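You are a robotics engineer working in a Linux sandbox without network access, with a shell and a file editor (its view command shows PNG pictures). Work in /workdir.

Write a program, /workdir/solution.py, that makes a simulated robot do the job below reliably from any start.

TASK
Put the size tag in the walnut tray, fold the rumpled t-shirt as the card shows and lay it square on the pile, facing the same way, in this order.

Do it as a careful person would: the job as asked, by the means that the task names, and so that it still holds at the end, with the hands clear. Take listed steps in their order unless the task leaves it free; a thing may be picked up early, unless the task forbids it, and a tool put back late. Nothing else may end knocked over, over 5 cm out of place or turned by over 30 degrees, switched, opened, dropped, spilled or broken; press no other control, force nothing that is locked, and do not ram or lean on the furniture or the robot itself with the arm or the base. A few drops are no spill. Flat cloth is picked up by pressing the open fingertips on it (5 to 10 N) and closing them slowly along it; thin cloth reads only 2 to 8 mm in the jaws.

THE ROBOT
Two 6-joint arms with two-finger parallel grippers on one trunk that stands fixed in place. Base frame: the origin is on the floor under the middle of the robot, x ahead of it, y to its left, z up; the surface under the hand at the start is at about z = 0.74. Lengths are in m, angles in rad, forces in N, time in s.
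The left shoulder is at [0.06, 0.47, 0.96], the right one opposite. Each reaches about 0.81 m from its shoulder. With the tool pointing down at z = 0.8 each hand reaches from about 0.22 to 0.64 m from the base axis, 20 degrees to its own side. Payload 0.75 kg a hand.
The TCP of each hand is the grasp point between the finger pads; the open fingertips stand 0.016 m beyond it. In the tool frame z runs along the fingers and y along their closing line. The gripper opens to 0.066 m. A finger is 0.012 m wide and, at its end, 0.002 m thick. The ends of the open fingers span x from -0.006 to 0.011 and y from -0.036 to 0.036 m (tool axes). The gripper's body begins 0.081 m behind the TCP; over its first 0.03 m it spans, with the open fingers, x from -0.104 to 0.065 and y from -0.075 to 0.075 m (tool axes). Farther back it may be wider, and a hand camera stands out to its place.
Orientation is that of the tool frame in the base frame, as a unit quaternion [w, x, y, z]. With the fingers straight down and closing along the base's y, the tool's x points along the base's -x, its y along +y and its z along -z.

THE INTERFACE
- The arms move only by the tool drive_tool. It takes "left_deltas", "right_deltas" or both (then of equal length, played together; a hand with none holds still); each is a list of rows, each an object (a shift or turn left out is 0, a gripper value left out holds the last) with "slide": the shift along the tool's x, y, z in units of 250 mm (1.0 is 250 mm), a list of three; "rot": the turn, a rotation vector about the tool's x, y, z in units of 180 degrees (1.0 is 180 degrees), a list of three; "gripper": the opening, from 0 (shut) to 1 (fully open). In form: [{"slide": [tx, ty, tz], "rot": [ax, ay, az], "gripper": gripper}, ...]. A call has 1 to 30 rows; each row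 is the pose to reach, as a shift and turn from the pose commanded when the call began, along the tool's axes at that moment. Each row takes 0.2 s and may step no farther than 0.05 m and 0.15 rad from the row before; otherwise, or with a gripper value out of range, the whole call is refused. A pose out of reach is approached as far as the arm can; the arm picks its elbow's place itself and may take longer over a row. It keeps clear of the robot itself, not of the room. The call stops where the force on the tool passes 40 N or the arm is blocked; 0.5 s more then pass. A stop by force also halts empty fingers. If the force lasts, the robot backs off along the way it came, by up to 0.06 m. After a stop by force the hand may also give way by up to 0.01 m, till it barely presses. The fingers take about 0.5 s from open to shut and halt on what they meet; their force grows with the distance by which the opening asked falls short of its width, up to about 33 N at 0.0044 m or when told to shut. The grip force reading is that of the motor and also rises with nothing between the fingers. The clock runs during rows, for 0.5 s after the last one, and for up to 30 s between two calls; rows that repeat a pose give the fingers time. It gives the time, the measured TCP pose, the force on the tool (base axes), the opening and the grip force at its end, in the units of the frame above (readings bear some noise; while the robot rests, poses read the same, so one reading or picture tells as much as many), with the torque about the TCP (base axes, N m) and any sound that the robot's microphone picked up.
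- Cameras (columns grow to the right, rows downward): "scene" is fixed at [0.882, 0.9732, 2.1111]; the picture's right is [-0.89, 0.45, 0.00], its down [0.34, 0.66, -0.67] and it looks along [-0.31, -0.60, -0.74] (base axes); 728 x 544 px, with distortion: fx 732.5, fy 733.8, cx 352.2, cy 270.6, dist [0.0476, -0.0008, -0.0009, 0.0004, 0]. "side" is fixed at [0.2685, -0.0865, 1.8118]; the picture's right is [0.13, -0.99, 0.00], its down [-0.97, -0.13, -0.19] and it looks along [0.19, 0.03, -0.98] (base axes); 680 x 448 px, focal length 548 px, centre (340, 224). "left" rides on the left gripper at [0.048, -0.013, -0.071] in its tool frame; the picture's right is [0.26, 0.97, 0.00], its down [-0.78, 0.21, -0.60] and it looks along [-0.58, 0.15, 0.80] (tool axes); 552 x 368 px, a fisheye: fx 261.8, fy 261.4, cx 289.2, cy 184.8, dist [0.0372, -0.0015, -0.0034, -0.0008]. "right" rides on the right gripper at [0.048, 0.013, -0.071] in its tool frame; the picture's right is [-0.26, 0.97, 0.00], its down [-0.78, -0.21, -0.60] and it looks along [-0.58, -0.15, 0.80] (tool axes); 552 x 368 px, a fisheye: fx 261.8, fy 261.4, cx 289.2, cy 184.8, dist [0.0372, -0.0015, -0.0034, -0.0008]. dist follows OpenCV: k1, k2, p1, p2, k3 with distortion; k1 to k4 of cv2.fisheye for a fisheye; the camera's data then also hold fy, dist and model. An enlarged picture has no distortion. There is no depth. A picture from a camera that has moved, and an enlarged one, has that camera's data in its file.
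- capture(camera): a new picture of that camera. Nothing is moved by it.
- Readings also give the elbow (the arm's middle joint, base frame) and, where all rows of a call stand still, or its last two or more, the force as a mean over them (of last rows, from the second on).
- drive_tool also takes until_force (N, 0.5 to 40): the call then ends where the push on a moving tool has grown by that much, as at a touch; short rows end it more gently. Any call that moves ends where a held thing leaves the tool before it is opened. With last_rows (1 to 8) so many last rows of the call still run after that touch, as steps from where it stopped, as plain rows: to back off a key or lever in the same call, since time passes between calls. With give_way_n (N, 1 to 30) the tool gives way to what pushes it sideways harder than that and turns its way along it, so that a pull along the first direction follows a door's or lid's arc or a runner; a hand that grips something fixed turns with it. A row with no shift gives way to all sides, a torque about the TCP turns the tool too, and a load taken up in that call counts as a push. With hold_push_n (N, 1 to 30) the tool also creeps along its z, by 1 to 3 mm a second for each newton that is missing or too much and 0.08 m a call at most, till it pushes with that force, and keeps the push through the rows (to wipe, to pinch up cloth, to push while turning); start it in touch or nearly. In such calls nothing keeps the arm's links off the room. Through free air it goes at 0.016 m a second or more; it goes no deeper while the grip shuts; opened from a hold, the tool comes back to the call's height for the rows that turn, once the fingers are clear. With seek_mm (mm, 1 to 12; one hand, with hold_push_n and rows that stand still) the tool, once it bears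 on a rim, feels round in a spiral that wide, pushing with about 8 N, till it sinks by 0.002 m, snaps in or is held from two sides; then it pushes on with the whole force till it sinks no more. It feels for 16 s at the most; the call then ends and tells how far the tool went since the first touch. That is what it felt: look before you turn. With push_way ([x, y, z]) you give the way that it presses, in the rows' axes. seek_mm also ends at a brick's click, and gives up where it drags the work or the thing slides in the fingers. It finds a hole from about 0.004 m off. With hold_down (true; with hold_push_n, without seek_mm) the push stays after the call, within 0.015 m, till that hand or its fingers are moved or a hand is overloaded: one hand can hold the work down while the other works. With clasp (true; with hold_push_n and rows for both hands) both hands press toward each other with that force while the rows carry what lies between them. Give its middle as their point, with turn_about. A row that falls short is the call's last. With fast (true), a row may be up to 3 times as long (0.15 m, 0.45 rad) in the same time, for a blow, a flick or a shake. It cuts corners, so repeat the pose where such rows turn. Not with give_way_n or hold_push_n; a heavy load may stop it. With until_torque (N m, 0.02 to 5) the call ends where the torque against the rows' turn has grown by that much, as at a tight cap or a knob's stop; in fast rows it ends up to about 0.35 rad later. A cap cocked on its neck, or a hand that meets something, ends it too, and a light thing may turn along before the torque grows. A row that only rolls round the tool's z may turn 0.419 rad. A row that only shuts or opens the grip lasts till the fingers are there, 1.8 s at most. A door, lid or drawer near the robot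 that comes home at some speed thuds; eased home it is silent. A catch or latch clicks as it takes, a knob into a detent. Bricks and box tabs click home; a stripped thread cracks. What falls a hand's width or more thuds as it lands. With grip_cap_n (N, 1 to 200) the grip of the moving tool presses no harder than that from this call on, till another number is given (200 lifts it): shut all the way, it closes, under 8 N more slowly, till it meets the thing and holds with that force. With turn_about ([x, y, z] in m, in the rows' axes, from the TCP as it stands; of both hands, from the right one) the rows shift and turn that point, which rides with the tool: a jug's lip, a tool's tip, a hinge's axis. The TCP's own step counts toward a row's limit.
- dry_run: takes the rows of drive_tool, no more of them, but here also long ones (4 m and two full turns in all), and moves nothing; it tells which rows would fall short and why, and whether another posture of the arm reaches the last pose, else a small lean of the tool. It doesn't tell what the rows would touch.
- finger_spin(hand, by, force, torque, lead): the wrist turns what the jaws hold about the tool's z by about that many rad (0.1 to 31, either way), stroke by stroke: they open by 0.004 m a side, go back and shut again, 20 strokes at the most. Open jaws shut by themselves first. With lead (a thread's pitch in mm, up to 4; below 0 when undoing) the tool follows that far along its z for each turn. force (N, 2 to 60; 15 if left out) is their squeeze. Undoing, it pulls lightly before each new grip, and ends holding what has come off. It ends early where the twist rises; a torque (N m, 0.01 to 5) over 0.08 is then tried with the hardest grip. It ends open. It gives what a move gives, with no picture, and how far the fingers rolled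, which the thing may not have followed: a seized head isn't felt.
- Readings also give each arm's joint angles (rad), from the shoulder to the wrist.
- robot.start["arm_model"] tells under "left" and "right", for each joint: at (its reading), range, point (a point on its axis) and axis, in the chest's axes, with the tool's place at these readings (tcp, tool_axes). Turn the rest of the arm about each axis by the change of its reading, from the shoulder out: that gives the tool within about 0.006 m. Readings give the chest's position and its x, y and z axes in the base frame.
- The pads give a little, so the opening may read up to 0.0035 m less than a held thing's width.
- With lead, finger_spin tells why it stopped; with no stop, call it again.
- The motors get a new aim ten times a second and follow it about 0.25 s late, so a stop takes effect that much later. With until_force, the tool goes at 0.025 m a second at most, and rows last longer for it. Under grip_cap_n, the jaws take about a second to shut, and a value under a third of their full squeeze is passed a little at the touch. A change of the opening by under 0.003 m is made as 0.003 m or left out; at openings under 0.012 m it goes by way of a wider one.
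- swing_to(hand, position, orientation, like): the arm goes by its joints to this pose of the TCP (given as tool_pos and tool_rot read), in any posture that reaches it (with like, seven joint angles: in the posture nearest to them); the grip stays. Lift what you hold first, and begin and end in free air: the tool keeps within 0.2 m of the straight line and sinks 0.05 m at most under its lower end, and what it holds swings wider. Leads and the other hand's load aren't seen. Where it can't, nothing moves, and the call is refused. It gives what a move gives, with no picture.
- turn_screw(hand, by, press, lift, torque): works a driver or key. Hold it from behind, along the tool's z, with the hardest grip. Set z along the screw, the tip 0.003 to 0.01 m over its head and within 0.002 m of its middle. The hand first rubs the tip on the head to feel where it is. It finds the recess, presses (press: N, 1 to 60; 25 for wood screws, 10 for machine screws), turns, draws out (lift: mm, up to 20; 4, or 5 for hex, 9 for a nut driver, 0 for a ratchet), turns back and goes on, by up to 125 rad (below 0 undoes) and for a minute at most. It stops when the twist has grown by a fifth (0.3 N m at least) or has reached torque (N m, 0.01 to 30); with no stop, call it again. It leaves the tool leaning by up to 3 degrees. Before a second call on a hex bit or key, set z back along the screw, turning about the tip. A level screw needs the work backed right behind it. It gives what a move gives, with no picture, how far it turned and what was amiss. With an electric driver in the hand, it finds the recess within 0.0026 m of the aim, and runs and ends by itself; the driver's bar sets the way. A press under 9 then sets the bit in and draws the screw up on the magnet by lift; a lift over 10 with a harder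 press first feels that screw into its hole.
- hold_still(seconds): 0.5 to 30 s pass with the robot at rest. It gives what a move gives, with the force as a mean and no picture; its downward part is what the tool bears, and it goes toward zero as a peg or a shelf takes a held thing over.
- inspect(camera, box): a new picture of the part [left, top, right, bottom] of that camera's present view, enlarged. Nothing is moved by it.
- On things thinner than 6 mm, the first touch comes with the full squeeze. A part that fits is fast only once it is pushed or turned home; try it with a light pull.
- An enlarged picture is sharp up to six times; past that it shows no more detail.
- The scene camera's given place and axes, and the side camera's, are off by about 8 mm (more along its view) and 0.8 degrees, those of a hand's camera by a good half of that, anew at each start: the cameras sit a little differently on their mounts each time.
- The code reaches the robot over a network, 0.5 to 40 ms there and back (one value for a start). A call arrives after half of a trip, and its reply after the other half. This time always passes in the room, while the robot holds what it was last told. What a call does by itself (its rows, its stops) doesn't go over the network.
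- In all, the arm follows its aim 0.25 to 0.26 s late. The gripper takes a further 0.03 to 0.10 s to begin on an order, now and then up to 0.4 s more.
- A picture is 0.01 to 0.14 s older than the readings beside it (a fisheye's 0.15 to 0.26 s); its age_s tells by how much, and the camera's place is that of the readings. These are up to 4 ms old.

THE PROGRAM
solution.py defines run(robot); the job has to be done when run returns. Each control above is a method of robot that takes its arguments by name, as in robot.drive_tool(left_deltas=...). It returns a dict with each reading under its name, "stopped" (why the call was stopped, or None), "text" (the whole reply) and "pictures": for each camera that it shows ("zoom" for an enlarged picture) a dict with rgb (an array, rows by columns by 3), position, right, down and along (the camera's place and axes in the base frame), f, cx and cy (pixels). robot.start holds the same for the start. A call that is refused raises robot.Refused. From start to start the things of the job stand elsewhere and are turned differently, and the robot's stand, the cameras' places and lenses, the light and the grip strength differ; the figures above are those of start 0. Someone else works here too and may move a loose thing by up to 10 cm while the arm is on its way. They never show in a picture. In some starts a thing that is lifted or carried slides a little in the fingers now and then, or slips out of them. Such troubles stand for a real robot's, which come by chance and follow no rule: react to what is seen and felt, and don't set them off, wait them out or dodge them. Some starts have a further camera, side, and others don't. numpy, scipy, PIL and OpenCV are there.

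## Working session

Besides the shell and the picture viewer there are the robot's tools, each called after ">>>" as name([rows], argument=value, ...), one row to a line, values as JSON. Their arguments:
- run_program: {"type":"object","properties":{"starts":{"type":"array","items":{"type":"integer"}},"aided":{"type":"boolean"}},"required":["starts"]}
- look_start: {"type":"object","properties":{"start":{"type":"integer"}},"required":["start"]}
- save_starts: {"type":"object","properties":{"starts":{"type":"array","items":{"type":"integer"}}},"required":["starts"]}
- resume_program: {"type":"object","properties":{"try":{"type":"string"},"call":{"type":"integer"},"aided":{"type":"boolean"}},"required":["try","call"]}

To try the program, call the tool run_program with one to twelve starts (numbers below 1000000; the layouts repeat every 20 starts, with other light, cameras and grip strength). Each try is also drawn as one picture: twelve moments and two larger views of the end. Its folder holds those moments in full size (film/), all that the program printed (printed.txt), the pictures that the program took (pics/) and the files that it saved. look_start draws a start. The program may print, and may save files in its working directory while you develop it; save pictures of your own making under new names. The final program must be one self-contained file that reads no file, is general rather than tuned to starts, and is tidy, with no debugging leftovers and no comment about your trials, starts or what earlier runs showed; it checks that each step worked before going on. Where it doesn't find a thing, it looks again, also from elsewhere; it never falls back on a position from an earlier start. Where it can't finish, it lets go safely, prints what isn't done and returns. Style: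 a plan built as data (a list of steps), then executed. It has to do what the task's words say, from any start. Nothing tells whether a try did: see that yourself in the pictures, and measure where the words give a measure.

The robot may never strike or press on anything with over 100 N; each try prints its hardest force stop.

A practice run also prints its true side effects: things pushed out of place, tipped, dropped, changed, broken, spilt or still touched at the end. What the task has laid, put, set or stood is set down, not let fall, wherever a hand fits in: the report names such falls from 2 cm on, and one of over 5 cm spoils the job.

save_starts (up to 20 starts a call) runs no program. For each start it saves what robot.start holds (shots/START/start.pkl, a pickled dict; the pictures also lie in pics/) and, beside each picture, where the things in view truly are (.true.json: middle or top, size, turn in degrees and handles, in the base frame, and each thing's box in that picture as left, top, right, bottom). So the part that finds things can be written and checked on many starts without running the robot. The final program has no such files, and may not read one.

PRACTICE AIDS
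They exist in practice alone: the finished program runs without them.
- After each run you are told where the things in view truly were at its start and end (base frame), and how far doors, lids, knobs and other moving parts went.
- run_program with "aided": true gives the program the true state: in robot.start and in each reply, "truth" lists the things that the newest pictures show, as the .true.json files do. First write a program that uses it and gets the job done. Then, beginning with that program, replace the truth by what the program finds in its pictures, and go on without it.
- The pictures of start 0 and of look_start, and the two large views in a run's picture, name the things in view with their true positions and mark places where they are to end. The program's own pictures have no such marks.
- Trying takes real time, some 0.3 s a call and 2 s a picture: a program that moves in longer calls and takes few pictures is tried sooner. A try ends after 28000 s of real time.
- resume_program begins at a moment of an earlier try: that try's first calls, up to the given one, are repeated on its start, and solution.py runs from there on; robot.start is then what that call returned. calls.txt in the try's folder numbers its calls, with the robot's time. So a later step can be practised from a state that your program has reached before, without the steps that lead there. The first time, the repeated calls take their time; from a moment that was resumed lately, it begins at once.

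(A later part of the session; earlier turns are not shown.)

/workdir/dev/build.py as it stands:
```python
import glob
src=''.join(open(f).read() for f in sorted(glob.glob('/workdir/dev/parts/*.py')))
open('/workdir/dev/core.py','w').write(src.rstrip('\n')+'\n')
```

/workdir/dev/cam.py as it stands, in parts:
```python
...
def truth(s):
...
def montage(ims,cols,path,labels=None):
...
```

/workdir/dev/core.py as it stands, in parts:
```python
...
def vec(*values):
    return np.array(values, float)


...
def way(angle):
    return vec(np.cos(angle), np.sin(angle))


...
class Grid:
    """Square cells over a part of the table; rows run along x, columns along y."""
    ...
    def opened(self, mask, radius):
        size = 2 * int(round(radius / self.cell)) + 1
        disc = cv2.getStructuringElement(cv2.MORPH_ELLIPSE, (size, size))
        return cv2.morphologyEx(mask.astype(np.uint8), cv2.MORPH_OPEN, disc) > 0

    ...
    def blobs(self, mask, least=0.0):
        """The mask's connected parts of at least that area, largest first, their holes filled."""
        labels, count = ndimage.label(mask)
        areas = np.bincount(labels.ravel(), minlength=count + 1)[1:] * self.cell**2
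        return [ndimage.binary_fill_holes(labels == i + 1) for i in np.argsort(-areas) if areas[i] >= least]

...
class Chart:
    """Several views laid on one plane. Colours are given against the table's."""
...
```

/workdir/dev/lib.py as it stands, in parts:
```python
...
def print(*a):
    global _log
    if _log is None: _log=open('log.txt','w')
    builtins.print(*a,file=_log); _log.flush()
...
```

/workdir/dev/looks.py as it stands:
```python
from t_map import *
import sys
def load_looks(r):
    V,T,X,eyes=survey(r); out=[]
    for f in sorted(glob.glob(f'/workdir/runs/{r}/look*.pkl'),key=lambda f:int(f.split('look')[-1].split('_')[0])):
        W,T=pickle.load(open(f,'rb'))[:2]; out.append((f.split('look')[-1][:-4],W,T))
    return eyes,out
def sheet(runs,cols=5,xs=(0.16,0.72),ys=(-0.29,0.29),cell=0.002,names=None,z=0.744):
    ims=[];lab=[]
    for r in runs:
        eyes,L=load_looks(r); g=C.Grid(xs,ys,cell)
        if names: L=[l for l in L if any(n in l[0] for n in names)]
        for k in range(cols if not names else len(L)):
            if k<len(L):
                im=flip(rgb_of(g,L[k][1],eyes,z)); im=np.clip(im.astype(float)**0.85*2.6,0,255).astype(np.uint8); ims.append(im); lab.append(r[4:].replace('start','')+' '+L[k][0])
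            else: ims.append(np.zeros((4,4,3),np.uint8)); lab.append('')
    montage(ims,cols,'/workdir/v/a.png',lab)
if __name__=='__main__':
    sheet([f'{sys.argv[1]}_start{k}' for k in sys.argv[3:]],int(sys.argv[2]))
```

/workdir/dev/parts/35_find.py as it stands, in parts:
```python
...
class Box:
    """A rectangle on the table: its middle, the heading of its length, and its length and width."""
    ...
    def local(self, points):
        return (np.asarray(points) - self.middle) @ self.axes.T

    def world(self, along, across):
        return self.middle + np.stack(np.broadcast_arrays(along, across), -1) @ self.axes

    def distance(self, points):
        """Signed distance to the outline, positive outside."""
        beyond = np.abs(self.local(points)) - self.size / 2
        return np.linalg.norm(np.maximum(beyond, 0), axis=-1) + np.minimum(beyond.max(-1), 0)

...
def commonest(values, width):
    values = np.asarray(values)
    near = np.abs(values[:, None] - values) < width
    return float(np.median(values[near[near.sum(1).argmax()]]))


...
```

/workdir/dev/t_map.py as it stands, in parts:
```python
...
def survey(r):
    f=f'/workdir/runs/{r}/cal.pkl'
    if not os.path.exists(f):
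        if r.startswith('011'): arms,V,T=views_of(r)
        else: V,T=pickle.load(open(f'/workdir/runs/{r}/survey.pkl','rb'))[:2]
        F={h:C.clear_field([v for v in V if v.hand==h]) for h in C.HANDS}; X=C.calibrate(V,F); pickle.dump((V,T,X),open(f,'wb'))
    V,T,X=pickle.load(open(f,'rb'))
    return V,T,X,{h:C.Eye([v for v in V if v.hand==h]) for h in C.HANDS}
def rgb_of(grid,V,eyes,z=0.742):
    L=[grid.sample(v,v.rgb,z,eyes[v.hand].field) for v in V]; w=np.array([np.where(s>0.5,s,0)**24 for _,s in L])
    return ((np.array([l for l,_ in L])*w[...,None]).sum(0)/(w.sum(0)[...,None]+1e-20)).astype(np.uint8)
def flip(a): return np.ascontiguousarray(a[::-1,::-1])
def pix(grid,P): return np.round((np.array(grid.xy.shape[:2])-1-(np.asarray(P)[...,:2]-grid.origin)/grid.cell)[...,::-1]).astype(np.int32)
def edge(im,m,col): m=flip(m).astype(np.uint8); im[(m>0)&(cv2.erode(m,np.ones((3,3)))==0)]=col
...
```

View /workdir/v/a.png

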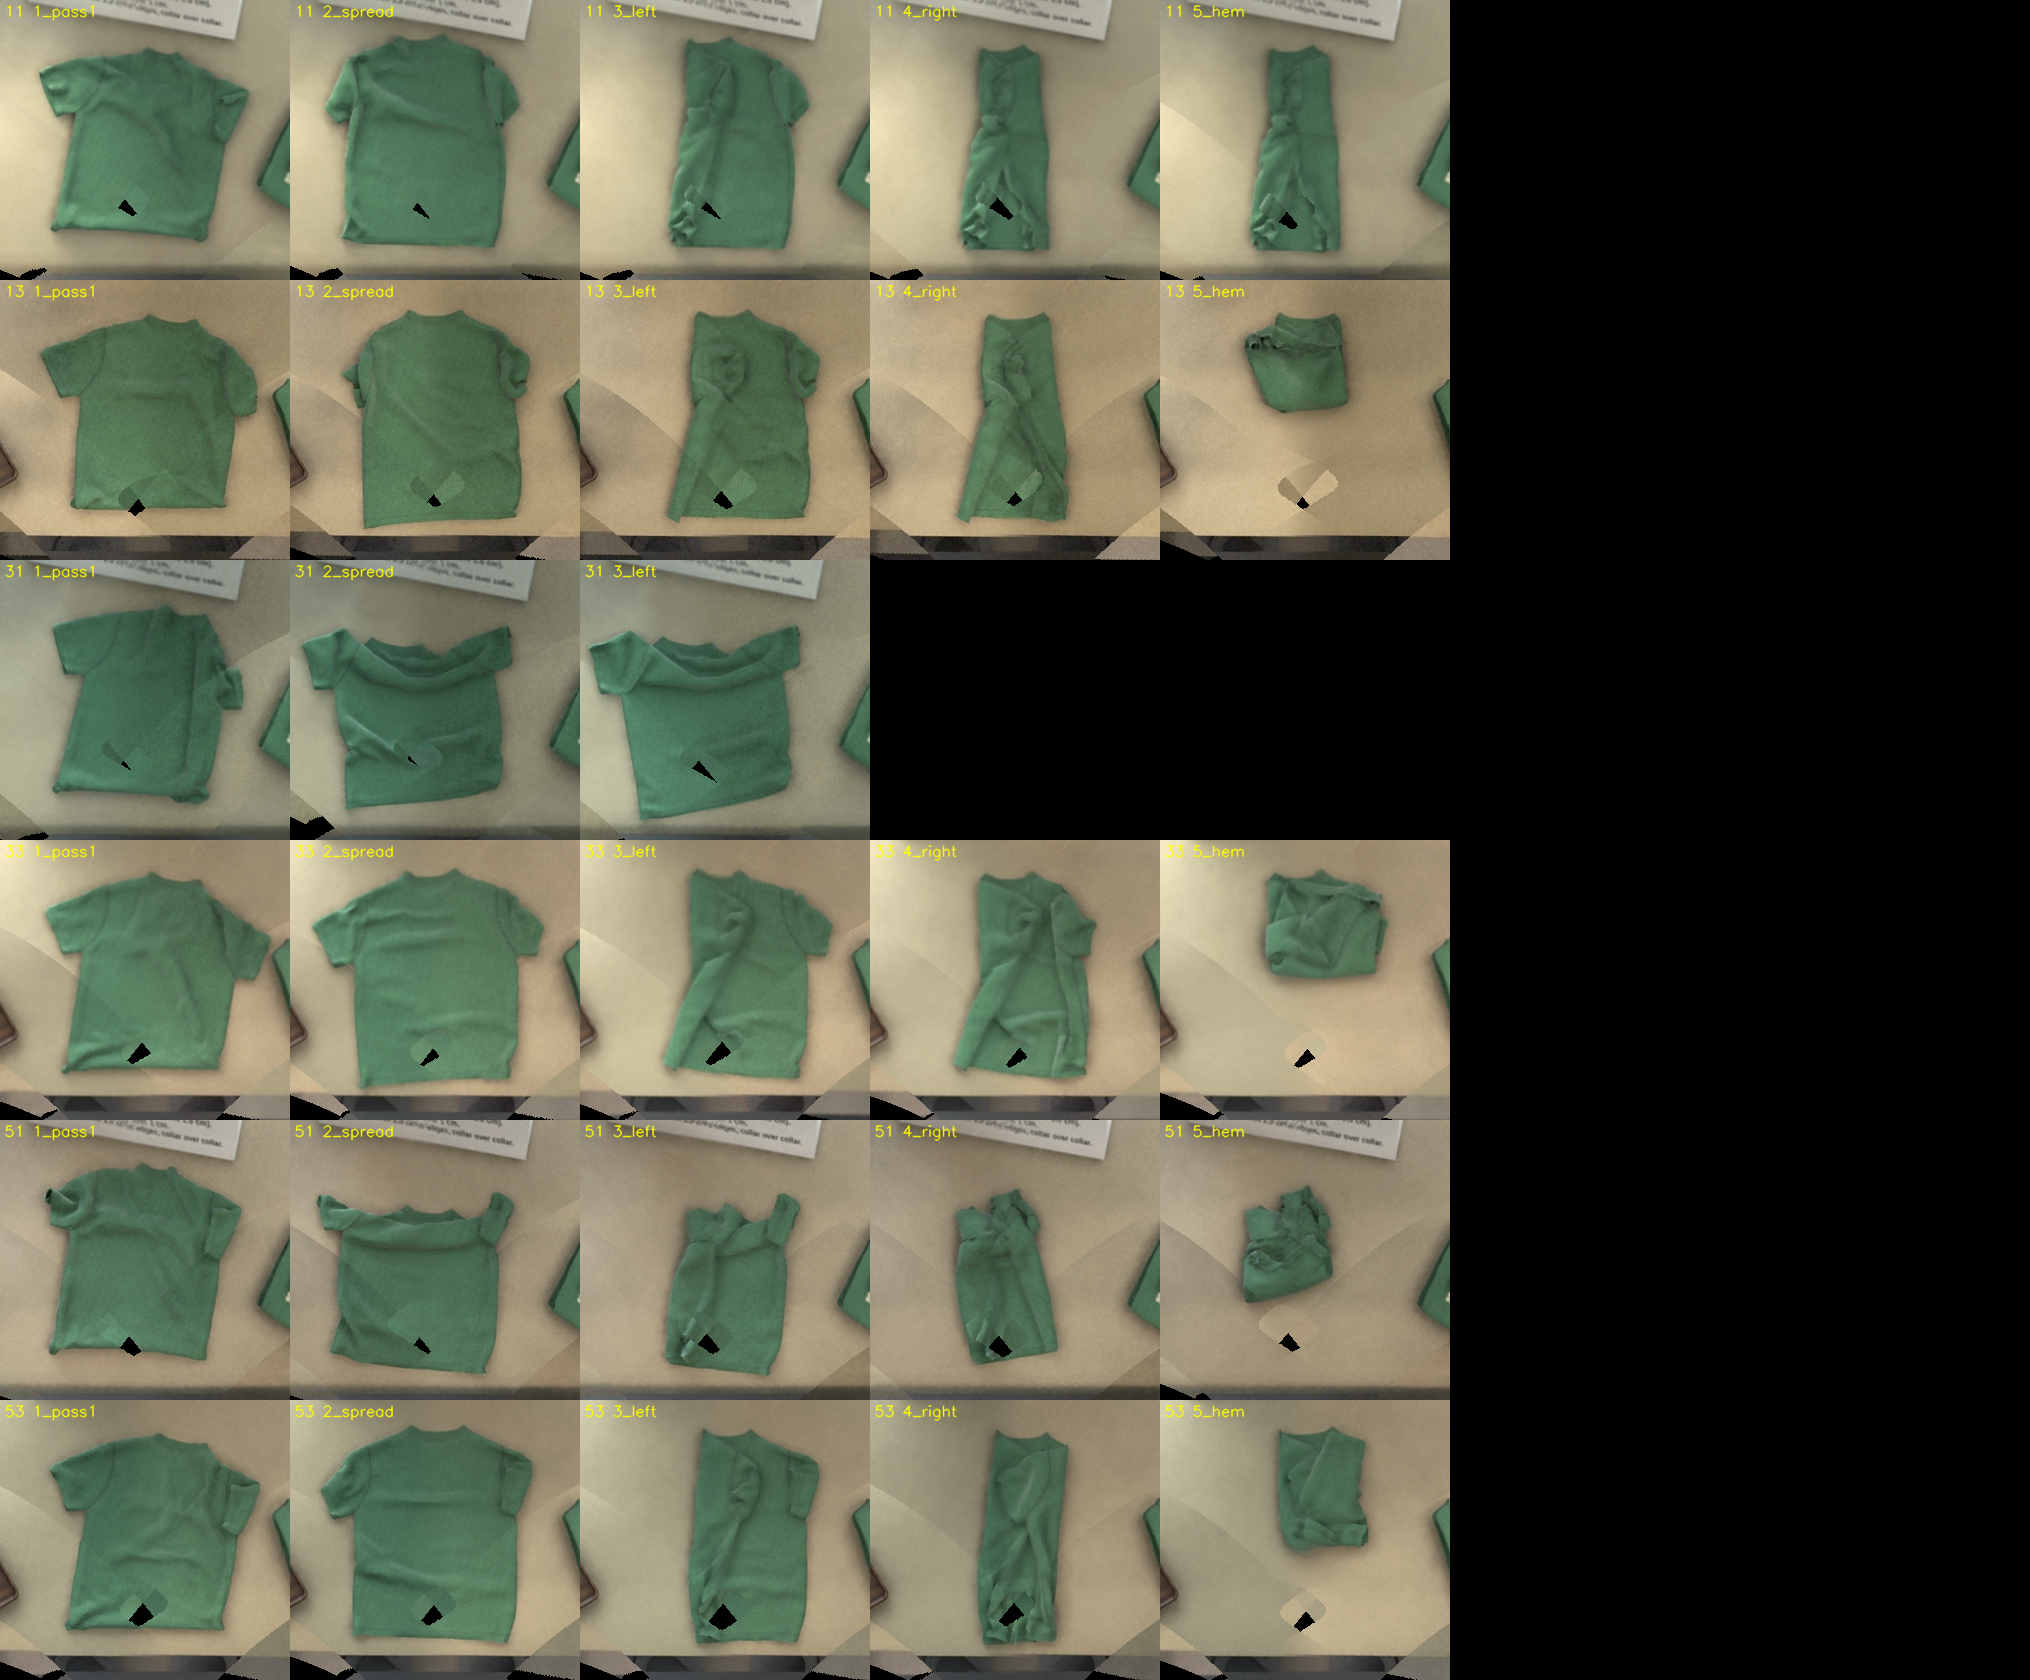

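```bash
cd /workdir/dev; for k in 11 13 16 2 28 29 31 33 48 53 8 9; do echo $k $(ls ../runs/017_start$k | grep -E 'look|pile' | tr '\n' ' '); done; python3 - <<'E'
from looks import *
sheet([f'017_start{k}' for k in (11,13,28,29,31,33,48,53,8,9)],7,cell=0.0028)
E
```

```text
11
13 look1_pass1.pkl look2_shoulders.pkl look3_hempass.pkl look4_strip.pkl
16 pile1_start.pkl pile2_left.pkl pile3_near.pkl pile4_right+spin.pkl pile5_far.pkl pile6_drag.pkl pile7_slant.pkl
2 pile1_start.pkl pile2_left.pkl pile3_near.pkl pile4_right+spin.pkl pile5_far.pkl pile6_drag.pkl pile7_slant.pkl
28 look1_pass1.pkl look2_shoulders.pkl
29
31
33 look1_pass1.pkl look2_shoulders.pkl look3_strip.pkl look4_hem.pkl look5_turn1.pkl look6_turn2.pkl pile7_lift.pkl
48
53 look1_pass1.pkl look2_sidepass.pkl look3_hempass.pkl
8 look1_pass1.pkl look2_shoulders.pkl look3_hempass.pkl look4_strip.pkl look5_hem.pkl look6_turn1.pkl
9 look1_pass1.pkl
```

View /workdir/v/a.png

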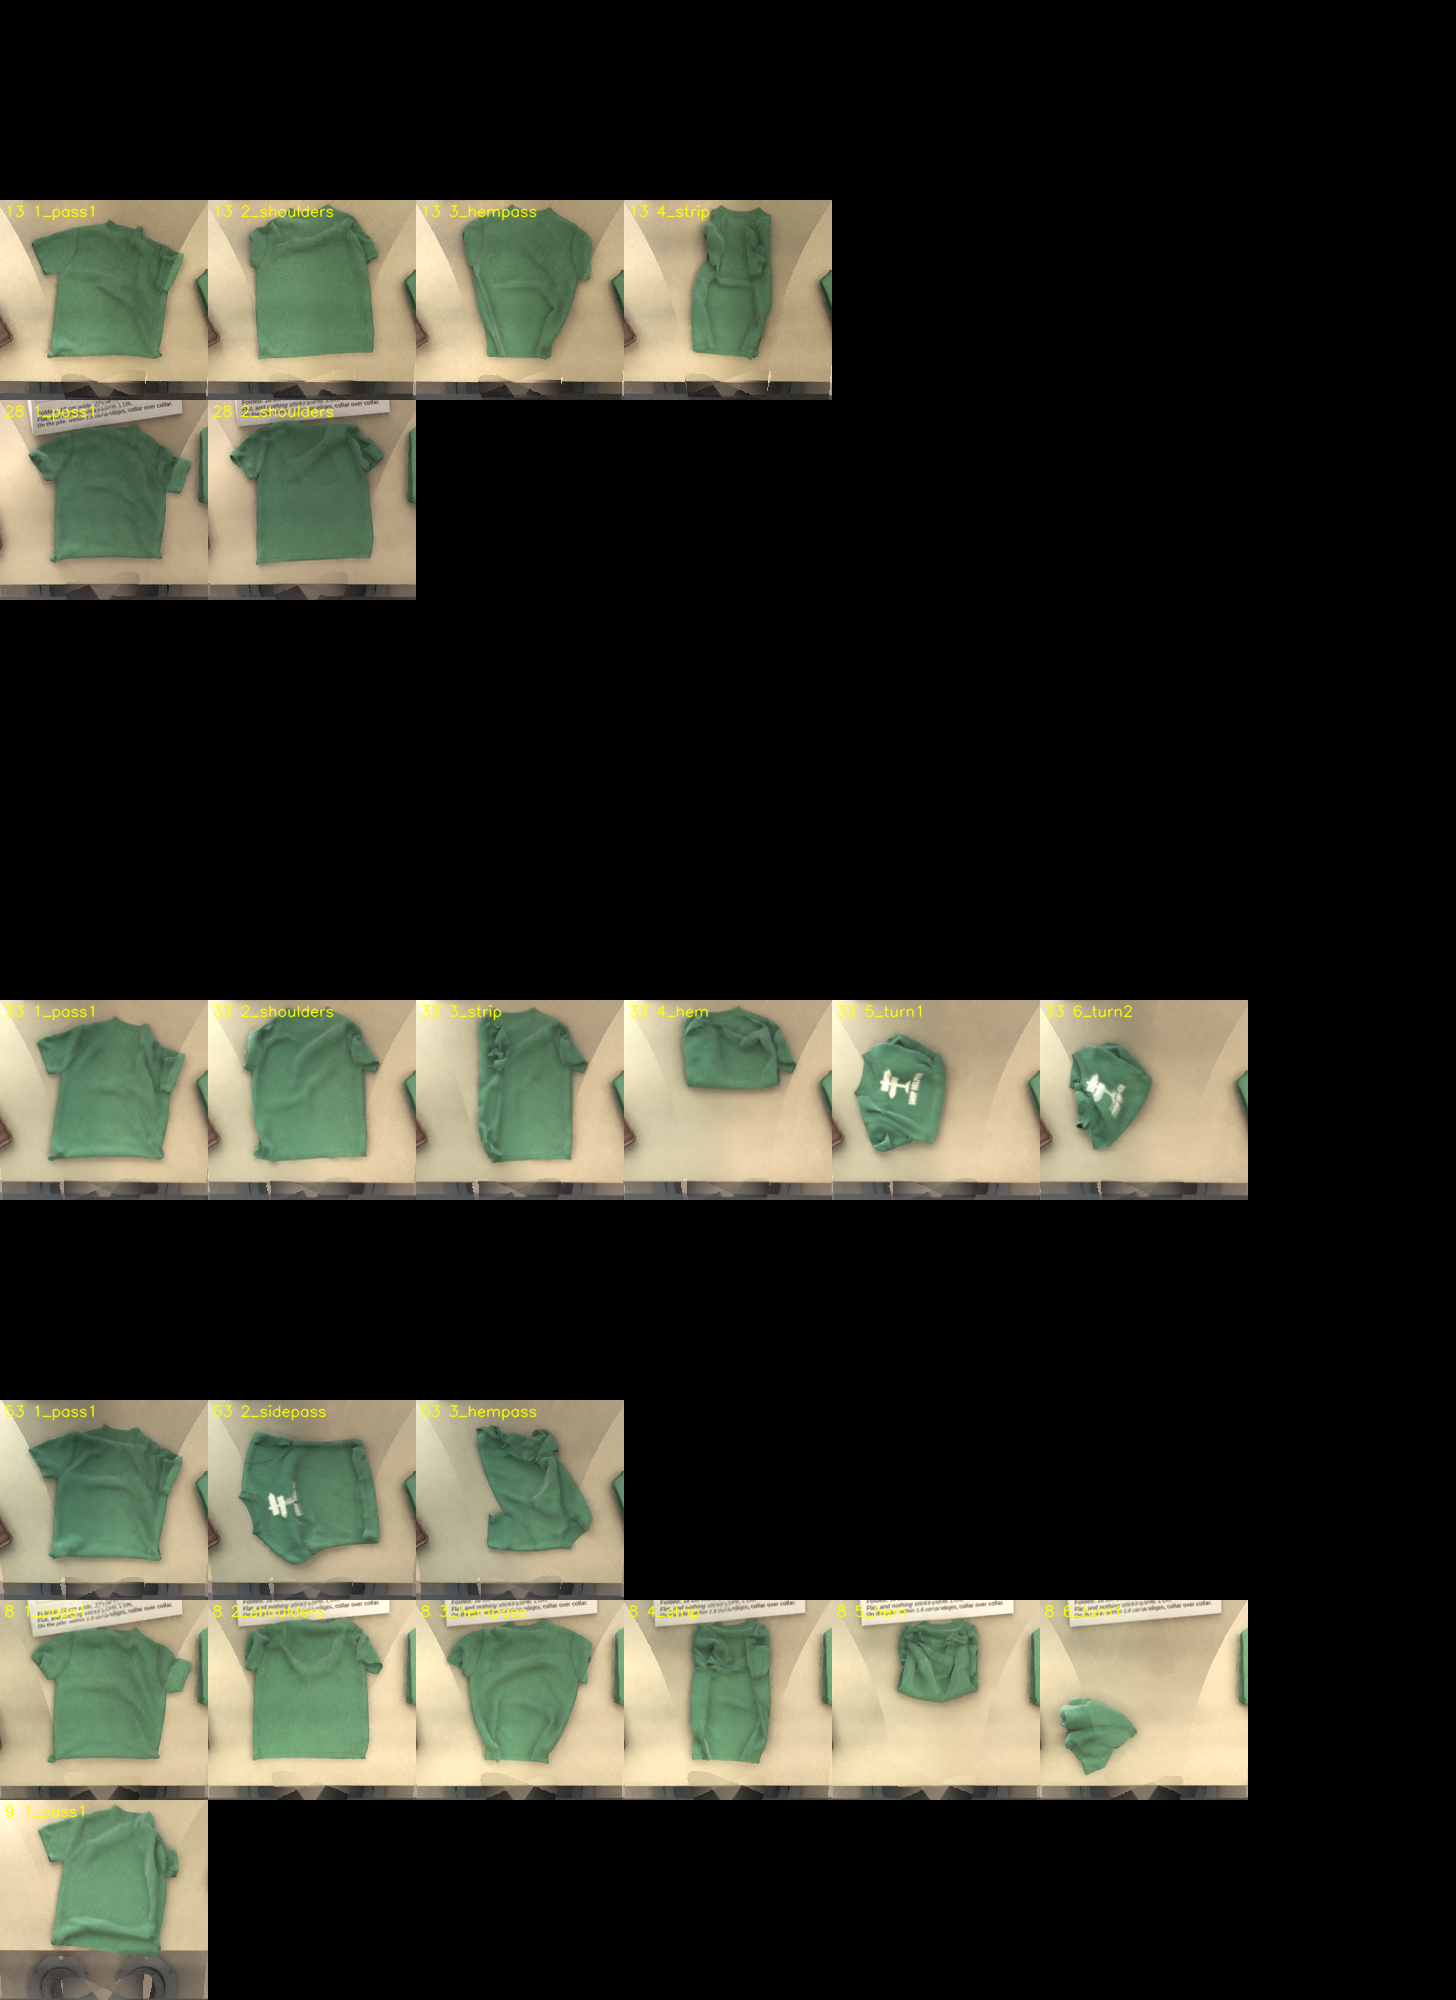

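```bash
cd /workdir/dev; python3 - <<'E'
from cam import *
import numpy as np
T=truth(7)
for k,v in T.items(): print(k,{a:b for a,b in v.items() if a!='box'})
E
ls ../shots | tr '\n' ' '; cat t_plan.py
```

```text
size tag {'name': 'size tag', 'centre': [0.484, -0.407, 0.791], 'size': [0.09, 0.04, 0.018], 'yaw': -59.0, 'tilt': 0, 'foot_top_z': [0.782, 0.8]}
rumpled green t-shirt {'name': 'rumpled green t-shirt', 'centre': [0.49, 0.068, 0.773], 'corners': [[0.403, 0.148, 0.751], [0.436, -0.037, 0.752], [0.565, 0.038, 0.81], [0.564, 0.152, 0.745]], 'top_z': 0.843, 'own_corners': [[0.425, -0.001, 0.742], [0.433, 0.175, 0.745], [0.496, 0.136, 0.741], [0.489, 0.046, 0.741]], 'lies_open': 0.18, 'neck': [0.518, 0.129, 0.742]}
top {'name': 'folded green t-shirt', 'centre': [0.509, -0.4, 0.771], 'size': [0.189, 0.229, 0.021], 'yaw': -63.0, 'tilt': 0, 'foot_top_z': [0.761, 0.782]}
bottom {'name': 'folded green t-shirt', 'centre': [0.515, -0.396, 0.75], 'size': [0.189, 0.229, 0.021], 'yaw': -66.0, 'tilt': 0, 'foot_top_z': [0.738, 0.762]}
walnut tray {'name': 'walnut tray', 'centre': [0.416, 0.365, 0.751], 'size': [0.13, 0.13, 0.022], 'yaw': -57.0, 'tilt': 0, 'foot_top_z': [0.74, 0.762]}
0 1 10 11 12 13 14 15 16 17 18 19 2 3 4 5 6 7 8 9 import core as C, numpy as np, time, types
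from core import *
np.set_printoptions(precision=3,suppress=True,linewidth=200)
def body():
    st={}
    for h in HANDS:
        p,R=frame_of(mirrored(h,0.3,0.3,1.05,0,0)); st[h+'_tool_pos']=p; st[h+'_tool_rot']=np.roll(Rotation.from_matrix(R).as_quat(),1)
    return Body(types.SimpleNamespace(start=st))
if __name__=='__main__':
    a=Arm('left'); p=pose_at((0.4,0.2),0.8,-0.3,(0.2,-0.3)); q=a.inverse(*frame_of(p)); print(pose_of(*a.forward(q))-p, a.inverse(*frame_of(np.array([p,p])))-q)
    b=body()
    for name,sp in dict(hem=[((0.26,0.07),1.57),((0.26,-0.07),1.57)],hemy=[((0.26,0.07),0),((0.26,-0.07),0)],mid=[((0.45,0.07),1.57),((0.45,-0.07),1.57)],far=[((0.64,0.07),1.57),((0.64,-0.07),1.57)],far2=[((0.66,0.07),1.57),((0.66,-0.07),1.57)],
      heap=[((0.408,0.186),-1.9),((0.369,0.013),1.16)],side=[((0.56,0.22),0),((0.27,0.14),0)],side2=[((0.56,0.22),0),((0.25,0.14),0)],xline=[((0.48,0.0),0),((0.34,0.0),0)],AH=[((0.48,0.175),-1.57),((0.39,0.145),-1.2)]).items():
        t=time.time(); P=pinch_poses(b,dict(zip(HANDS,[(np.array(x),r) for x,r in sp])),TABLE,0.5); print(name,round(time.time()-t,2),P)
    t=time.time(); print(b.eased('left',pose_at((0.66,0.07),0.78,-0.6),0),time.time()-t)
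```

```bash
cd /workdir/dev; cat t_cal.py | head -20; cat > t_room.py <<'E'
from t_map import *
RUNS=['014_start20','017_start2','015_start6','018_start7','018_start8','018_start9','018_start11','011_start12','018_start13','017_start16','018_start18','018_start19']
if __name__=='__main__':
    ims=[]
    for r in RUNS:
        V,T,X,eyes=survey(r); g=C.Grid((0.12,0.95),(-0.72,0.62),0.005); ch=C.Chart(g,V,eyes,0.741)
        im=flip(rgb_of(g,V,eyes))
        for p in pix(g,X[(X[:,2]>0.8)]): cv2.circle(im,tuple(p),1,(255,0,0),-1)
        ims.append(im); ims.append(flip(np.clip(128+np.dstack([ch.green*300,ch.light*100,ch.blue*400]),0,255).astype(np.uint8)))
    montage(ims,6,'../v/a.png',[r for r in RUNS for _ in 'ab'])
E
python3 t_room.py
```

```text
import core as C, pickle, numpy as np, cv2, time, sys
from cam import montage
np.set_printoptions(precision=2,suppress=True,linewidth=200)
def views_of(r,ks=None):
    D=pickle.load(open(f'/workdir/runs/{r}/data.pkl','rb')); arms={h:C.Arm(h) for h in C.HANDS}; V=[]; T={}
    for k,d in enumerate(D):
        for h in C.HANDS:
            for t in (d['truth'][h]['things'] if isinstance(d['truth'][h],dict) else d['truth'][h]):
                if 'top' not in t: T[t['name'] if not t['name'].startswith('folded') else 'top' if t['centre'][2]>0.76 else 'bottom']=t
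            if ks is None or k in ks: V.append(C.View(h,arms[h],d['pics'][h],np.array(d['read'][h+'_tool_pos']),C.from_quaternion(np.array(d['read'][h+'_tool_rot']))))
    return arms,V,T
def rect(t,z):
    a=np.radians(t['yaw']); u=np.array([np.cos(a),np.sin(a)]); v=np.array([-u[1],u[0]]); c=np.array(t['centre'][:2]); s=t['size']
    return np.array([[*(c+i*s[0]/2*u+j*s[1]/2*v),z] for i,j in((1,1),(1,-1),(-1,-1),(-1,1))])
def patch(v,c,z,half,n=160):
    g=np.linspace(half,-half,n); X,Y=np.meshgrid(c[0]+g,c[1]+g,indexing='ij'); uv=v.pixels(np.dstack([X,Y,X*0+z])).astype(np.float32)
    return cv2.remap(v.rgb,uv[...,0],uv[...,1],cv2.INTER_CUBIC),lambda P:np.c_[(c[1]+half-P[:,1]),(c[0]+half-P[:,0])]/(2*half)*(n-1)
if __name__=='__main__':
  ims=[]
  for r in ['011_start0','011_start6','011_start27','011_start12','011_start33','011_start18']:
```

View /workdir/v/a.png

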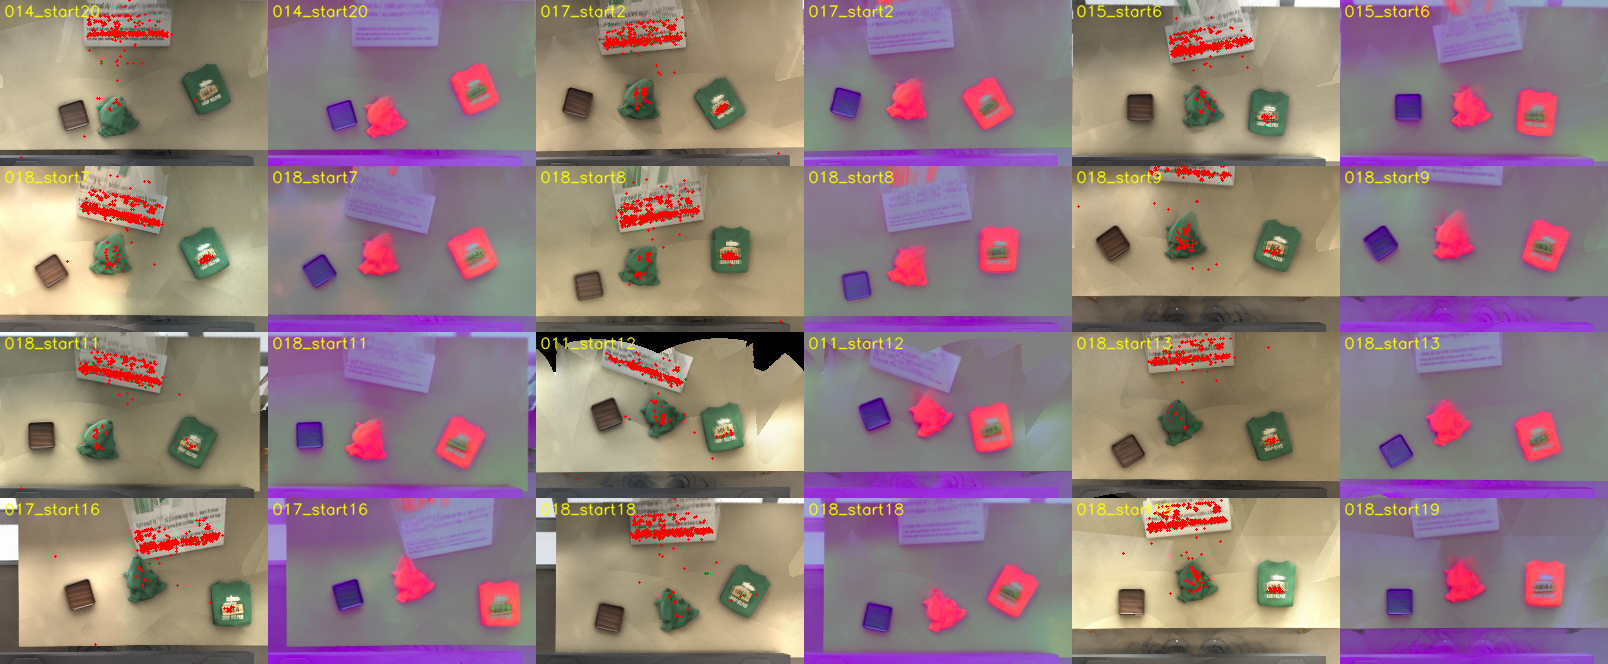

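```bash
cd /workdir/dev; cat >> parts/35_find.py <<'E'
def straight_edge(points):
    """The line x = slope * y + offset that most of the points lie on, and those points."""
    x, y = np.transpose(points)
    slopes = np.arange(-0.6, 0.61, 0.02)
    offsets = [commonest(x - slope * y, 0.006) for slope in slopes]
    near = np.abs(x - np.outer(slopes, y) - np.c_[offsets]) < 0.007
    on = near[near.sum(1).argmax()]
    return np.polyfit(y[on], x[on], 1), points[on]


def find_brink(chart):
    """What lies short of the table's near edge."""
    grid = chart.grid
    top = grid.opened(chart.seen & ((chart.blue < 0.09) | chart.cloth), 0.012)
    columns = np.nonzero((np.abs(grid.xy[0, :, 1]) < 0.45) & top.any(0))[0]
    (slope, offset), _ = straight_edge(grid.xy[top.argmax(0)[columns], columns])
    angle = -np.arctan(slope)
    return Box(vec(offset, 0) - way(angle), angle, (2, 4))


def find_card(chart):
    """The foot of the white card that stands at the back, its heading away from the robot, or None."""
    grid = chart.grid
    paper = chart.seen & (chart.blue > 0.09) & (chart.green < 0.2) & (chart.light > -0.7) & (grid.xy[..., 0] > 0.5)
    for blob in grid.blobs(grid.opened(ndimage.binary_closing(paper, iterations=3), 0.01), 0.008):
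        columns = np.nonzero(blob.any(0) & (np.abs(grid.xy[0, :, 1]) < 0.5))[0]
        if len(columns) * grid.cell > 0.2:
            (slope, offset), foot = straight_edge(grid.xy[blob.argmax(0)[columns], columns])
            angle, y = -np.arctan(slope), (foot[:, 1].min() + foot[:, 1].max()) / 2
            return Box(vec(slope * y + offset, y) + 0.1 * way(angle), angle, (0.2, np.ptp(foot[:, 1]) / np.cos(angle) + 0.01))
    return None


E
python3 build.py; cat > t_room2.py <<'E'
from t_room import *
ims=[]
for r in RUNS:
    V,T,X,eyes=survey(r); g=C.Grid((0.12,0.95),(-0.72,0.62),0.004); ch=C.Chart(g,V,eyes,0.741); t=time.time(); e=C.find_brink(ch); c=C.find_card(ch)
    f=c.world(-0.1,np.array([1,-1])*c.size[1]/2); fx=lambda y: np.interp(y,f[::-1,1],f[::-1,0])
    print(r,'edge',np.round(e.world(1,0)[0],3),round(np.degrees(e.angle)),'card',f.round(3).tolist(),round(np.degrees(c.angle)),c.size[1].round(3),'depth at y=-.15,0,.15',[round(fx(y)-e.world(1,y)[0],3) for y in(-.15,0,.15)],round(time.time()-t,2))
    L=c.local(X[:,:2]); m=(c.distance(X[:,:2])<0.02)&(X[:,2]>0.76); print('   lean',np.polyfit(X[m,2]-0.74,L[m,0]+0.1,1),np.median((L[m,0]+0.1)/(X[m,2]-0.74)))
E
python3 t_room2.py
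```

```text
014_start20 edge 0.198 0 card [[0.721, 0.197], [0.716, -0.233]] -1 0.43 depth at y=-.15,0,.15 [np.float64(0.519), np.float64(0.521), np.float64(0.523)] 0.03
   lean [0.56 0.01] 0.7503359332640595
017_start2 edge 0.2 1 card [[0.676, 0.293], [0.714, -0.137]] 5 0.432 depth at y=-.15,0,.15 [np.float64(0.511), np.float64(0.502), np.float64(0.491)] 0.02
   lean [ 0.55 -0.  ] 0.4976576799689157
015_start6 edge 0.168 0 card [[0.632, 0.129], [0.702, -0.297]] 9 0.432 depth at y=-.15,0,.15 [np.float64(0.511), np.float64(0.485), np.float64(0.462)] 0.04
   lean [ 0.58 -0.01] 0.49699618417727
018_start7 edge 0.2 0 card [[0.695, 0.153], [0.607, -0.177]] -15 0.341 depth at y=-.15,0,.15 [np.float64(0.415), np.float64(0.454), np.float64(0.493)] 0.03
   lean [ 0.59 -0.01] 0.45568151768715487
018_start8 edge 0.195 0 card [[0.618, 0.201], [0.682, -0.225]] 9 0.431 depth at y=-.15,0,.15 [np.float64(0.476), np.float64(0.453), np.float64(0.43)] 0.03
   lean [ 0.58 -0.01] 0.4863731652229937
018_start9 edge 0.293 0 card [[0.885, 0.233], [0.851, -0.193]] -4 0.427 depth at y=-.15,0,.15 [np.float64(0.562), np.float64(0.574), np.float64(0.585)] 0.04
   lean [ 0.61 -0.01] 0.5088785725503061
018_start11 edge 0.175 0 card [[0.723, 0.237], [0.642, -0.189]] -11 0.433 depth at y=-.15,0,.15 [np.float64(0.475), np.float64(0.503), np.float64(0.531)] 0.05
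   lean [ 0.58 -0.  ] 0.5451664817167516
011_start12 edge 0.245 0 card [[0.783, 0.289], [0.643, -0.113]] -19 0.425 depth at y=-.15,0,.15 [np.float64(0.397), np.float64(0.437), np.float64(0.49)] 0.03
   lean [ 0.57 -0.01] 0.4780755515868511
018_start13 edge 0.207 0 card [[0.748, 0.229], [0.783, -0.193]] 5 0.423 depth at y=-.15,0,.15 [np.float64(0.573), np.float64(0.56), np.float64(0.547)] 0.03
   lean [ 0.56 -0.01] 0.4666322858297103
017_start16 edge 0.208 1 card [[0.641, -0.091], [0.717, -0.505]] 10 0.421 depth at y=-.15,0,.15 [np.float64(0.441), np.float64(0.433), np.float64(0.436)] 0.04
   lean [ 0.56 -0.  ] 0.5196219805801198
018_start18 edge 0.174 0 card [[0.719, 0.145], [0.738, -0.285]] 2 0.43 depth at y=-.15,0,.15 [np.float64(0.559), np.float64(0.552), np.float64(0.545)] 0.04
   lean [ 0.57 -0.01] 0.4570614957779199
018_start19 edge 0.243 5 card [[0.752, 0.249], [0.794, -0.181]] 6 0.432 depth at y=-.15,0,.15 [np.float64(0.535), np.float64(0.533), np.float64(0.53)] 0.03
   lean [ 0.57 -0.  ] 0.5361108381606943
```

```bash
cd /workdir/runs; grep -h -A1 -E "^realign" 018_start11/log.txt 018_start13/log.txt 018_start8/log.txt | cut -c1-220 | head -24; grep -h -E "^laid" 018_start11/log.txt 018_start13/log.txt 018_start8/log.txt| cut -c1-220; grep -h -E "STOPPED|note" 018_start*/log.txt | cut -c1-200 | head -20; sed -n 1,40p 018_start11/calls.txt | cut -c1-150
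```

```text
realign {'left': array([-0.0029,  0.0029,  0.0045, -0.0001,  0.0023, -0.006 ]), 'right': array([-0.0013, -0.0078,  0.0074,  0.0014,  0.005 ,  0.0156])}
   after {'left': array([-0.0011, -0.0003, -0.0042, -0.0026, -0.0088,  0.0079]), 'right': array([ 0.0001, -0.0015, -0.0052,  0.0045, -0.0119, -0.0095])}
--
realign {'left': array([-0.0058,  0.0042,  0.0032,  0.0132,  0.0025, -0.0112]), 'right': array([-0.0055, -0.0019, -0.0034,  0.0073, -0.0121, -0.001 ])}
   after {'left': array([-0.0017, -0.0003, -0.0059,  0.0013, -0.0103,  0.0091]), 'right': array([-0.0016,  0.0001, -0.0059,  0.0045, -0.0133, -0.011 ])}
--
realign {'left': array([-0.0023,  0.0029,  0.0075,  0.0064,  0.0004, -0.0202]), 'right': array([-0.012 ,  0.0044, -0.0033,  0.0215,  0.0005, -0.0001])}
   after {'left': array([-0.    ,  0.0008, -0.0021,  0.0021, -0.0052,  0.0061]), 'right': array([-0.0009, -0.0001, -0.0059,  0.0016, -0.0108, -0.0108])}
--
realign {'left': array([-0.0019,  0.0031,  0.0024,  0.0035,  0.0034, -0.0075]), 'right': array([ 0.0014, -0.0017,  0.0004, -0.0027,  0.0054, -0.0015])}
   after {'left': array([-0.0001,  0.0004, -0.0047,  0.0016, -0.0089,  0.0107]), 'right': array([ 0.0009,  0.    , -0.003 , -0.0027, -0.0043, -0.0062])}
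--
realign {'left': array([-0.0043,  0.0018,  0.0053,  0.0045,  0.0039, -0.006 ]), 'right': array([-0.0047, -0.002 ,  0.0056, -0.0007,  0.0042,  0.0083])}
   after {'left': array([-0.0011, -0.0009, -0.0019,  0.003 , -0.0014,  0.0028]), 'right': array([-0.0018,  0.0008, -0.0048,  0.0039, -0.0069, -0.0109])}
--
realign {'left': array([-0.0027,  0.0038,  0.0059,  0.0088, -0.0066, -0.01  ]), 'right': array([-0.0099,  0.0046, -0.0036,  0.0196, -0.0125, -0.007 ])}
   after {'left': array([ 0.0011,  0.001 , -0.0013,  0.0073, -0.0047, -0.0001]), 'right': array([-0.0017,  0.    , -0.005 ,  0.0054, -0.0081, -0.0125])}
--
realign {'left': array([-0.0003,  0.0016, -0.0015,  0.0002,  0.0045, -0.0003]), 'right': array([-0.0042,  0.0009,  0.003 ,  0.0022,  0.0033,  0.0041])}
   after {'left': array([-0.0004,  0.0002, -0.0062,  0.0002, -0.0107,  0.0129]), 'right': array([-0.0012,  0.0011, -0.0025,  0.0039, -0.0034, -0.0008])}
laid True [0.0035, 0.002] {'left': array([ 0.0058, -0.0016,  0.0018,  0.0003,  0.0071, -0.0021]), 'right': array([0.0034, 0.0037, 0.0023, 0.0011, 0.0039, 0.0099])}
laid True [0.002, 0.0027] {'left': array([ 0.006 , -0.0024,  0.001 ,  0.0041,  0.0058, -0.0033]), 'right': array([ 0.0053,  0.0006,  0.0011, -0.0082,  0.0039,  0.0064])}
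laid2 [0.002, 0.0027] {'left': array([-0.0022,  0.0006,  0.0016,  0.0022, -0.0031,  0.006 ]), 'right': array([-0.0022,  0.0018,  0.0049, -0.0009, -0.0003,  0.0075])}
laid True [0.0031, 0.0027] {'left': array([ 0.0042, -0.    , -0.0029, -0.0008,  0.0037,  0.0089]), 'right': array([ 0.002 , -0.0001, -0.0006, -0.0036, -0.0032, -0.0019])}
laid True [0.0039, 0.0031] {'left': array([ 0.0053,  0.0016, -0.0022,  0.0007,  0.0053,  0.009 ]), 'right': array([ 0.0033,  0.0007, -0.0032,  0.0091, -0.0038, -0.0073])}
laid True [0.0026, 0.0033] {'left': array([ 0.0081, -0.0028,  0.0041,  0.0099,  0.0087, -0.0048]), 'right': array([ 0.0022, -0.0011, -0.0023, -0.0062,  0.0005, -0.0062])}
laid True [0.0035, 0.0031] {'left': array([ 0.0163,  0.0017,  0.0052, -0.0517, -0.0366,  0.0446]), 'right': array([ 0.0052, -0.0002,  0.0011, -0.0025,  0.0031, -0.0007])}
laid2 [0.0046, 0.0046] {'left': array([-0.0033,  0.0026, -0.0014, -0.0005, -0.0063,  0.0059]), 'right': array([-0.0065,  0.0018,  0.0029,  0.0057, -0.0033, -0.0017])}
laid True [0.002, 0.0035] {'left': array([ 0.0193,  0.004 , -0.0001, -0.0408, -0.0617,  0.0245]), 'right': array([ 0.0019, -0.0053, -0.0067, -0.0114, -0.0093, -0.0164])}
laid True [0.0018, 0.0] {'left': array([ 0.0004, -0.002 , -0.0003,  0.0055, -0.0051, -0.0006]), 'right': array([ 0.003 , -0.0017, -0.0028, -0.0083, -0.005 , -0.0099])}
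laid True [0.0027, 0.0027] {'left': array([ 0.0064, -0.0025,  0.0001,  0.0068,  0.0029,  0.0016]), 'right': array([ 0.0097,  0.0038,  0.0038, -0.0078,  0.0128,  0.0064])}
laid False [0.0041, 0.0024] {'left': array([ 0.0387, -0.0042,  0.0193,  0.0025, -0.0219, -0.0011]), 'right': array([ 0.0276,  0.0016,  0.01  , -0.0073, -0.0334, -0.    ])}
laid2 [0.0032, 0.0043] {'left': array([-0.0038, -0.0024, -0.0013, -0.0014,  0.0506,  0.0016]), 'right': array([-0.0047,  0.0008, -0.0014,  0.0066, -0.0059, -0.0062])}
laid True [0.0022, 0.003] {'left': array([ 0.0165,  0.0045, -0.0016,  0.0003, -0.0861,  0.0285]), 'right': array([ 0.0052, -0.0034, -0.0005, -0.0155,  0.0024, -0.0066])}
laid True [0.0016, 0.0027] {'left': array([ 0.0029,  0.0003, -0.0019,  0.013 , -0.0029,  0.0074]), 'right': array([ 0.0013,  0.0007, -0.0043, -0.0037, -0.0069, -0.0061])}
  note 71.0 ["right hand out of reach, approached as far as the arm can: row 1 (row 1: the arm would meet the robot's body; short by 0.006 m and 0.017 rad)"]
  note 72.4 ["right hand out of reach, approached as far as the arm can: row 1 (row 1: the arm would meet the robot's body; short by 0.025 m and 0.0 rad)"]
  note 98.1 ['left hand out of reach, approached as far as the arm can: row 8 (row 8: joint 6 at its end (1 is at the shoulder); short by 0.012 m and 0.122 rad)']
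  note 104.3 ["right hand out of reach, approached as far as the arm can: row 1 (row 1: the arm would meet the robot's body; short by 0.007 m and 0.035 rad)"]
  note 105.7 ["right hand out of reach, approached as far as the arm can: row 1 (row 1: the arm would meet the robot's body; short by 0.029 m and 0.0 rad)"]
  note 154.8 ['left hand out of reach, approached as far as the arm can: row 29 (row 29: joint 6 at its end (1 is at the shoulder); short by 0.019 m and 0.07 rad)']
  note 156.4 ["right hand out of reach, approached as far as the arm can: row 1 (row 1: the arm would meet the robot's body; short by 0.005 m and 0.0 rad)"]
  note 157.9 ["right hand out of reach, approached as far as the arm can: row 1 (row 1: the arm would meet the robot's body; short by 0.014 m and 0.035 rad)"]
  STOPPED drive_tool 179.6 stopped in row 1 (right hand): the force on the tool passed its limit at 40 N (the readings are from after the stop); the commanded pose is now the measured one
  STOPPED drive_tool 186.6 stopped in row 1 (right hand): the force on the tool passed its limit at 48 N (the readings are from after the stop); the commanded pose is now the measured one
  note 107.6 ['left hand out of reach, approached as far as the arm can: row 6 (row 6: joint 6 at its end (1 is at the shoulder); short by 0.003 m and 0.017 rad)']
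  note 152.4 ['left hand out of reach, approached as far as the arm can: row 29 (row 29: joint 6 at its end (1 is at the shoulder); short by 0.016 m and 0.07 rad)']
  note 190.2 ["left hand out of reach, approached as far as the arm can: row 1 (row 1: the arm would meet the robot's body; short by 0.008 m and 0.052 rad)", "right hand out of reach, approached as fa
  note 95.6 ['left hand out of reach, approached as far as the arm can: row 5 (row 5: joint 6 at its end (1 is at the shoulder); short by 0.003 m and 0.017 rad)']
  note 144.0 ['left hand out of reach, approached as far as the arm can: row 28 (row 28: joint 6 at its end (1 is at the shoulder); short by 0.008 m and 0.035 rad)']
  note 174.8 ['right hand out of reach, approached as far as the arm can: row 20 (row 20: joint 6 at its end (1 is at the shoulder); short by 0.01 m and 0.052 rad)']
  note 77.3 ["right hand out of reach, approached as far as the arm can: row 1 (row 1: the arm would meet the robot's body; short by 0.004 m and 0.0 rad)"]
  note 102.7 ['left hand out of reach, approached as far as the arm can: row 5 (row 5: joint 6 at its end (1 is at the shoulder); short by 0.015 m and 0.122 rad)']
  note 104.4 ['left hand out of reach, approached as far as the arm can: row 1 (row 1: joint 6 at its end (1 is at the shoulder); short by 0.015 m and 0.122 rad)']
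  note 105.9 ['left hand out of reach, approached as far as the arm can: row 1 (row 1: joint 6 at its end (1 is at the shoulder); short by 0.019 m and 0.052 rad)']
1 1.9 s drive_tool
2 1.9 s capture
3 1.9 s capture
4 3.7 s drive_tool
5 3.8 s capture
6 3.8 s capture
7 5.6 s drive_tool
8 5.6 s capture
9 5.7 s capture
10 7.9 s drive_tool
11 7.9 s capture
12 8.0 s capture
13 9.6 s drive_tool
14 9.6 s capture
15 9.7 s capture
16 11.8 s drive_tool
17 11.9 s capture
18 11.9 s capture
19 13.7 s drive_tool
20 13.8 s capture
21 13.8 s capture
22 15.4 s drive_tool
23 15.4 s capture
24 15.5 s capture
25 17.3 s drive_tool
26 17.3 s capture
27 17.4 s capture
28 32.1 s drive_tool
29 33.5 s drive_tool
30 34.6 s drive_tool
31 36.2 s drive_tool
32 42.9 s drive_tool
33 46.5 s drive_tool
34 48.3 s drive_tool
35 49.5 s drive_tool
36 51.8 s drive_tool
37 51.9 s capture
38 51.9 s capture
39 53.7 s drive_tool
40 53.8 s capture
```

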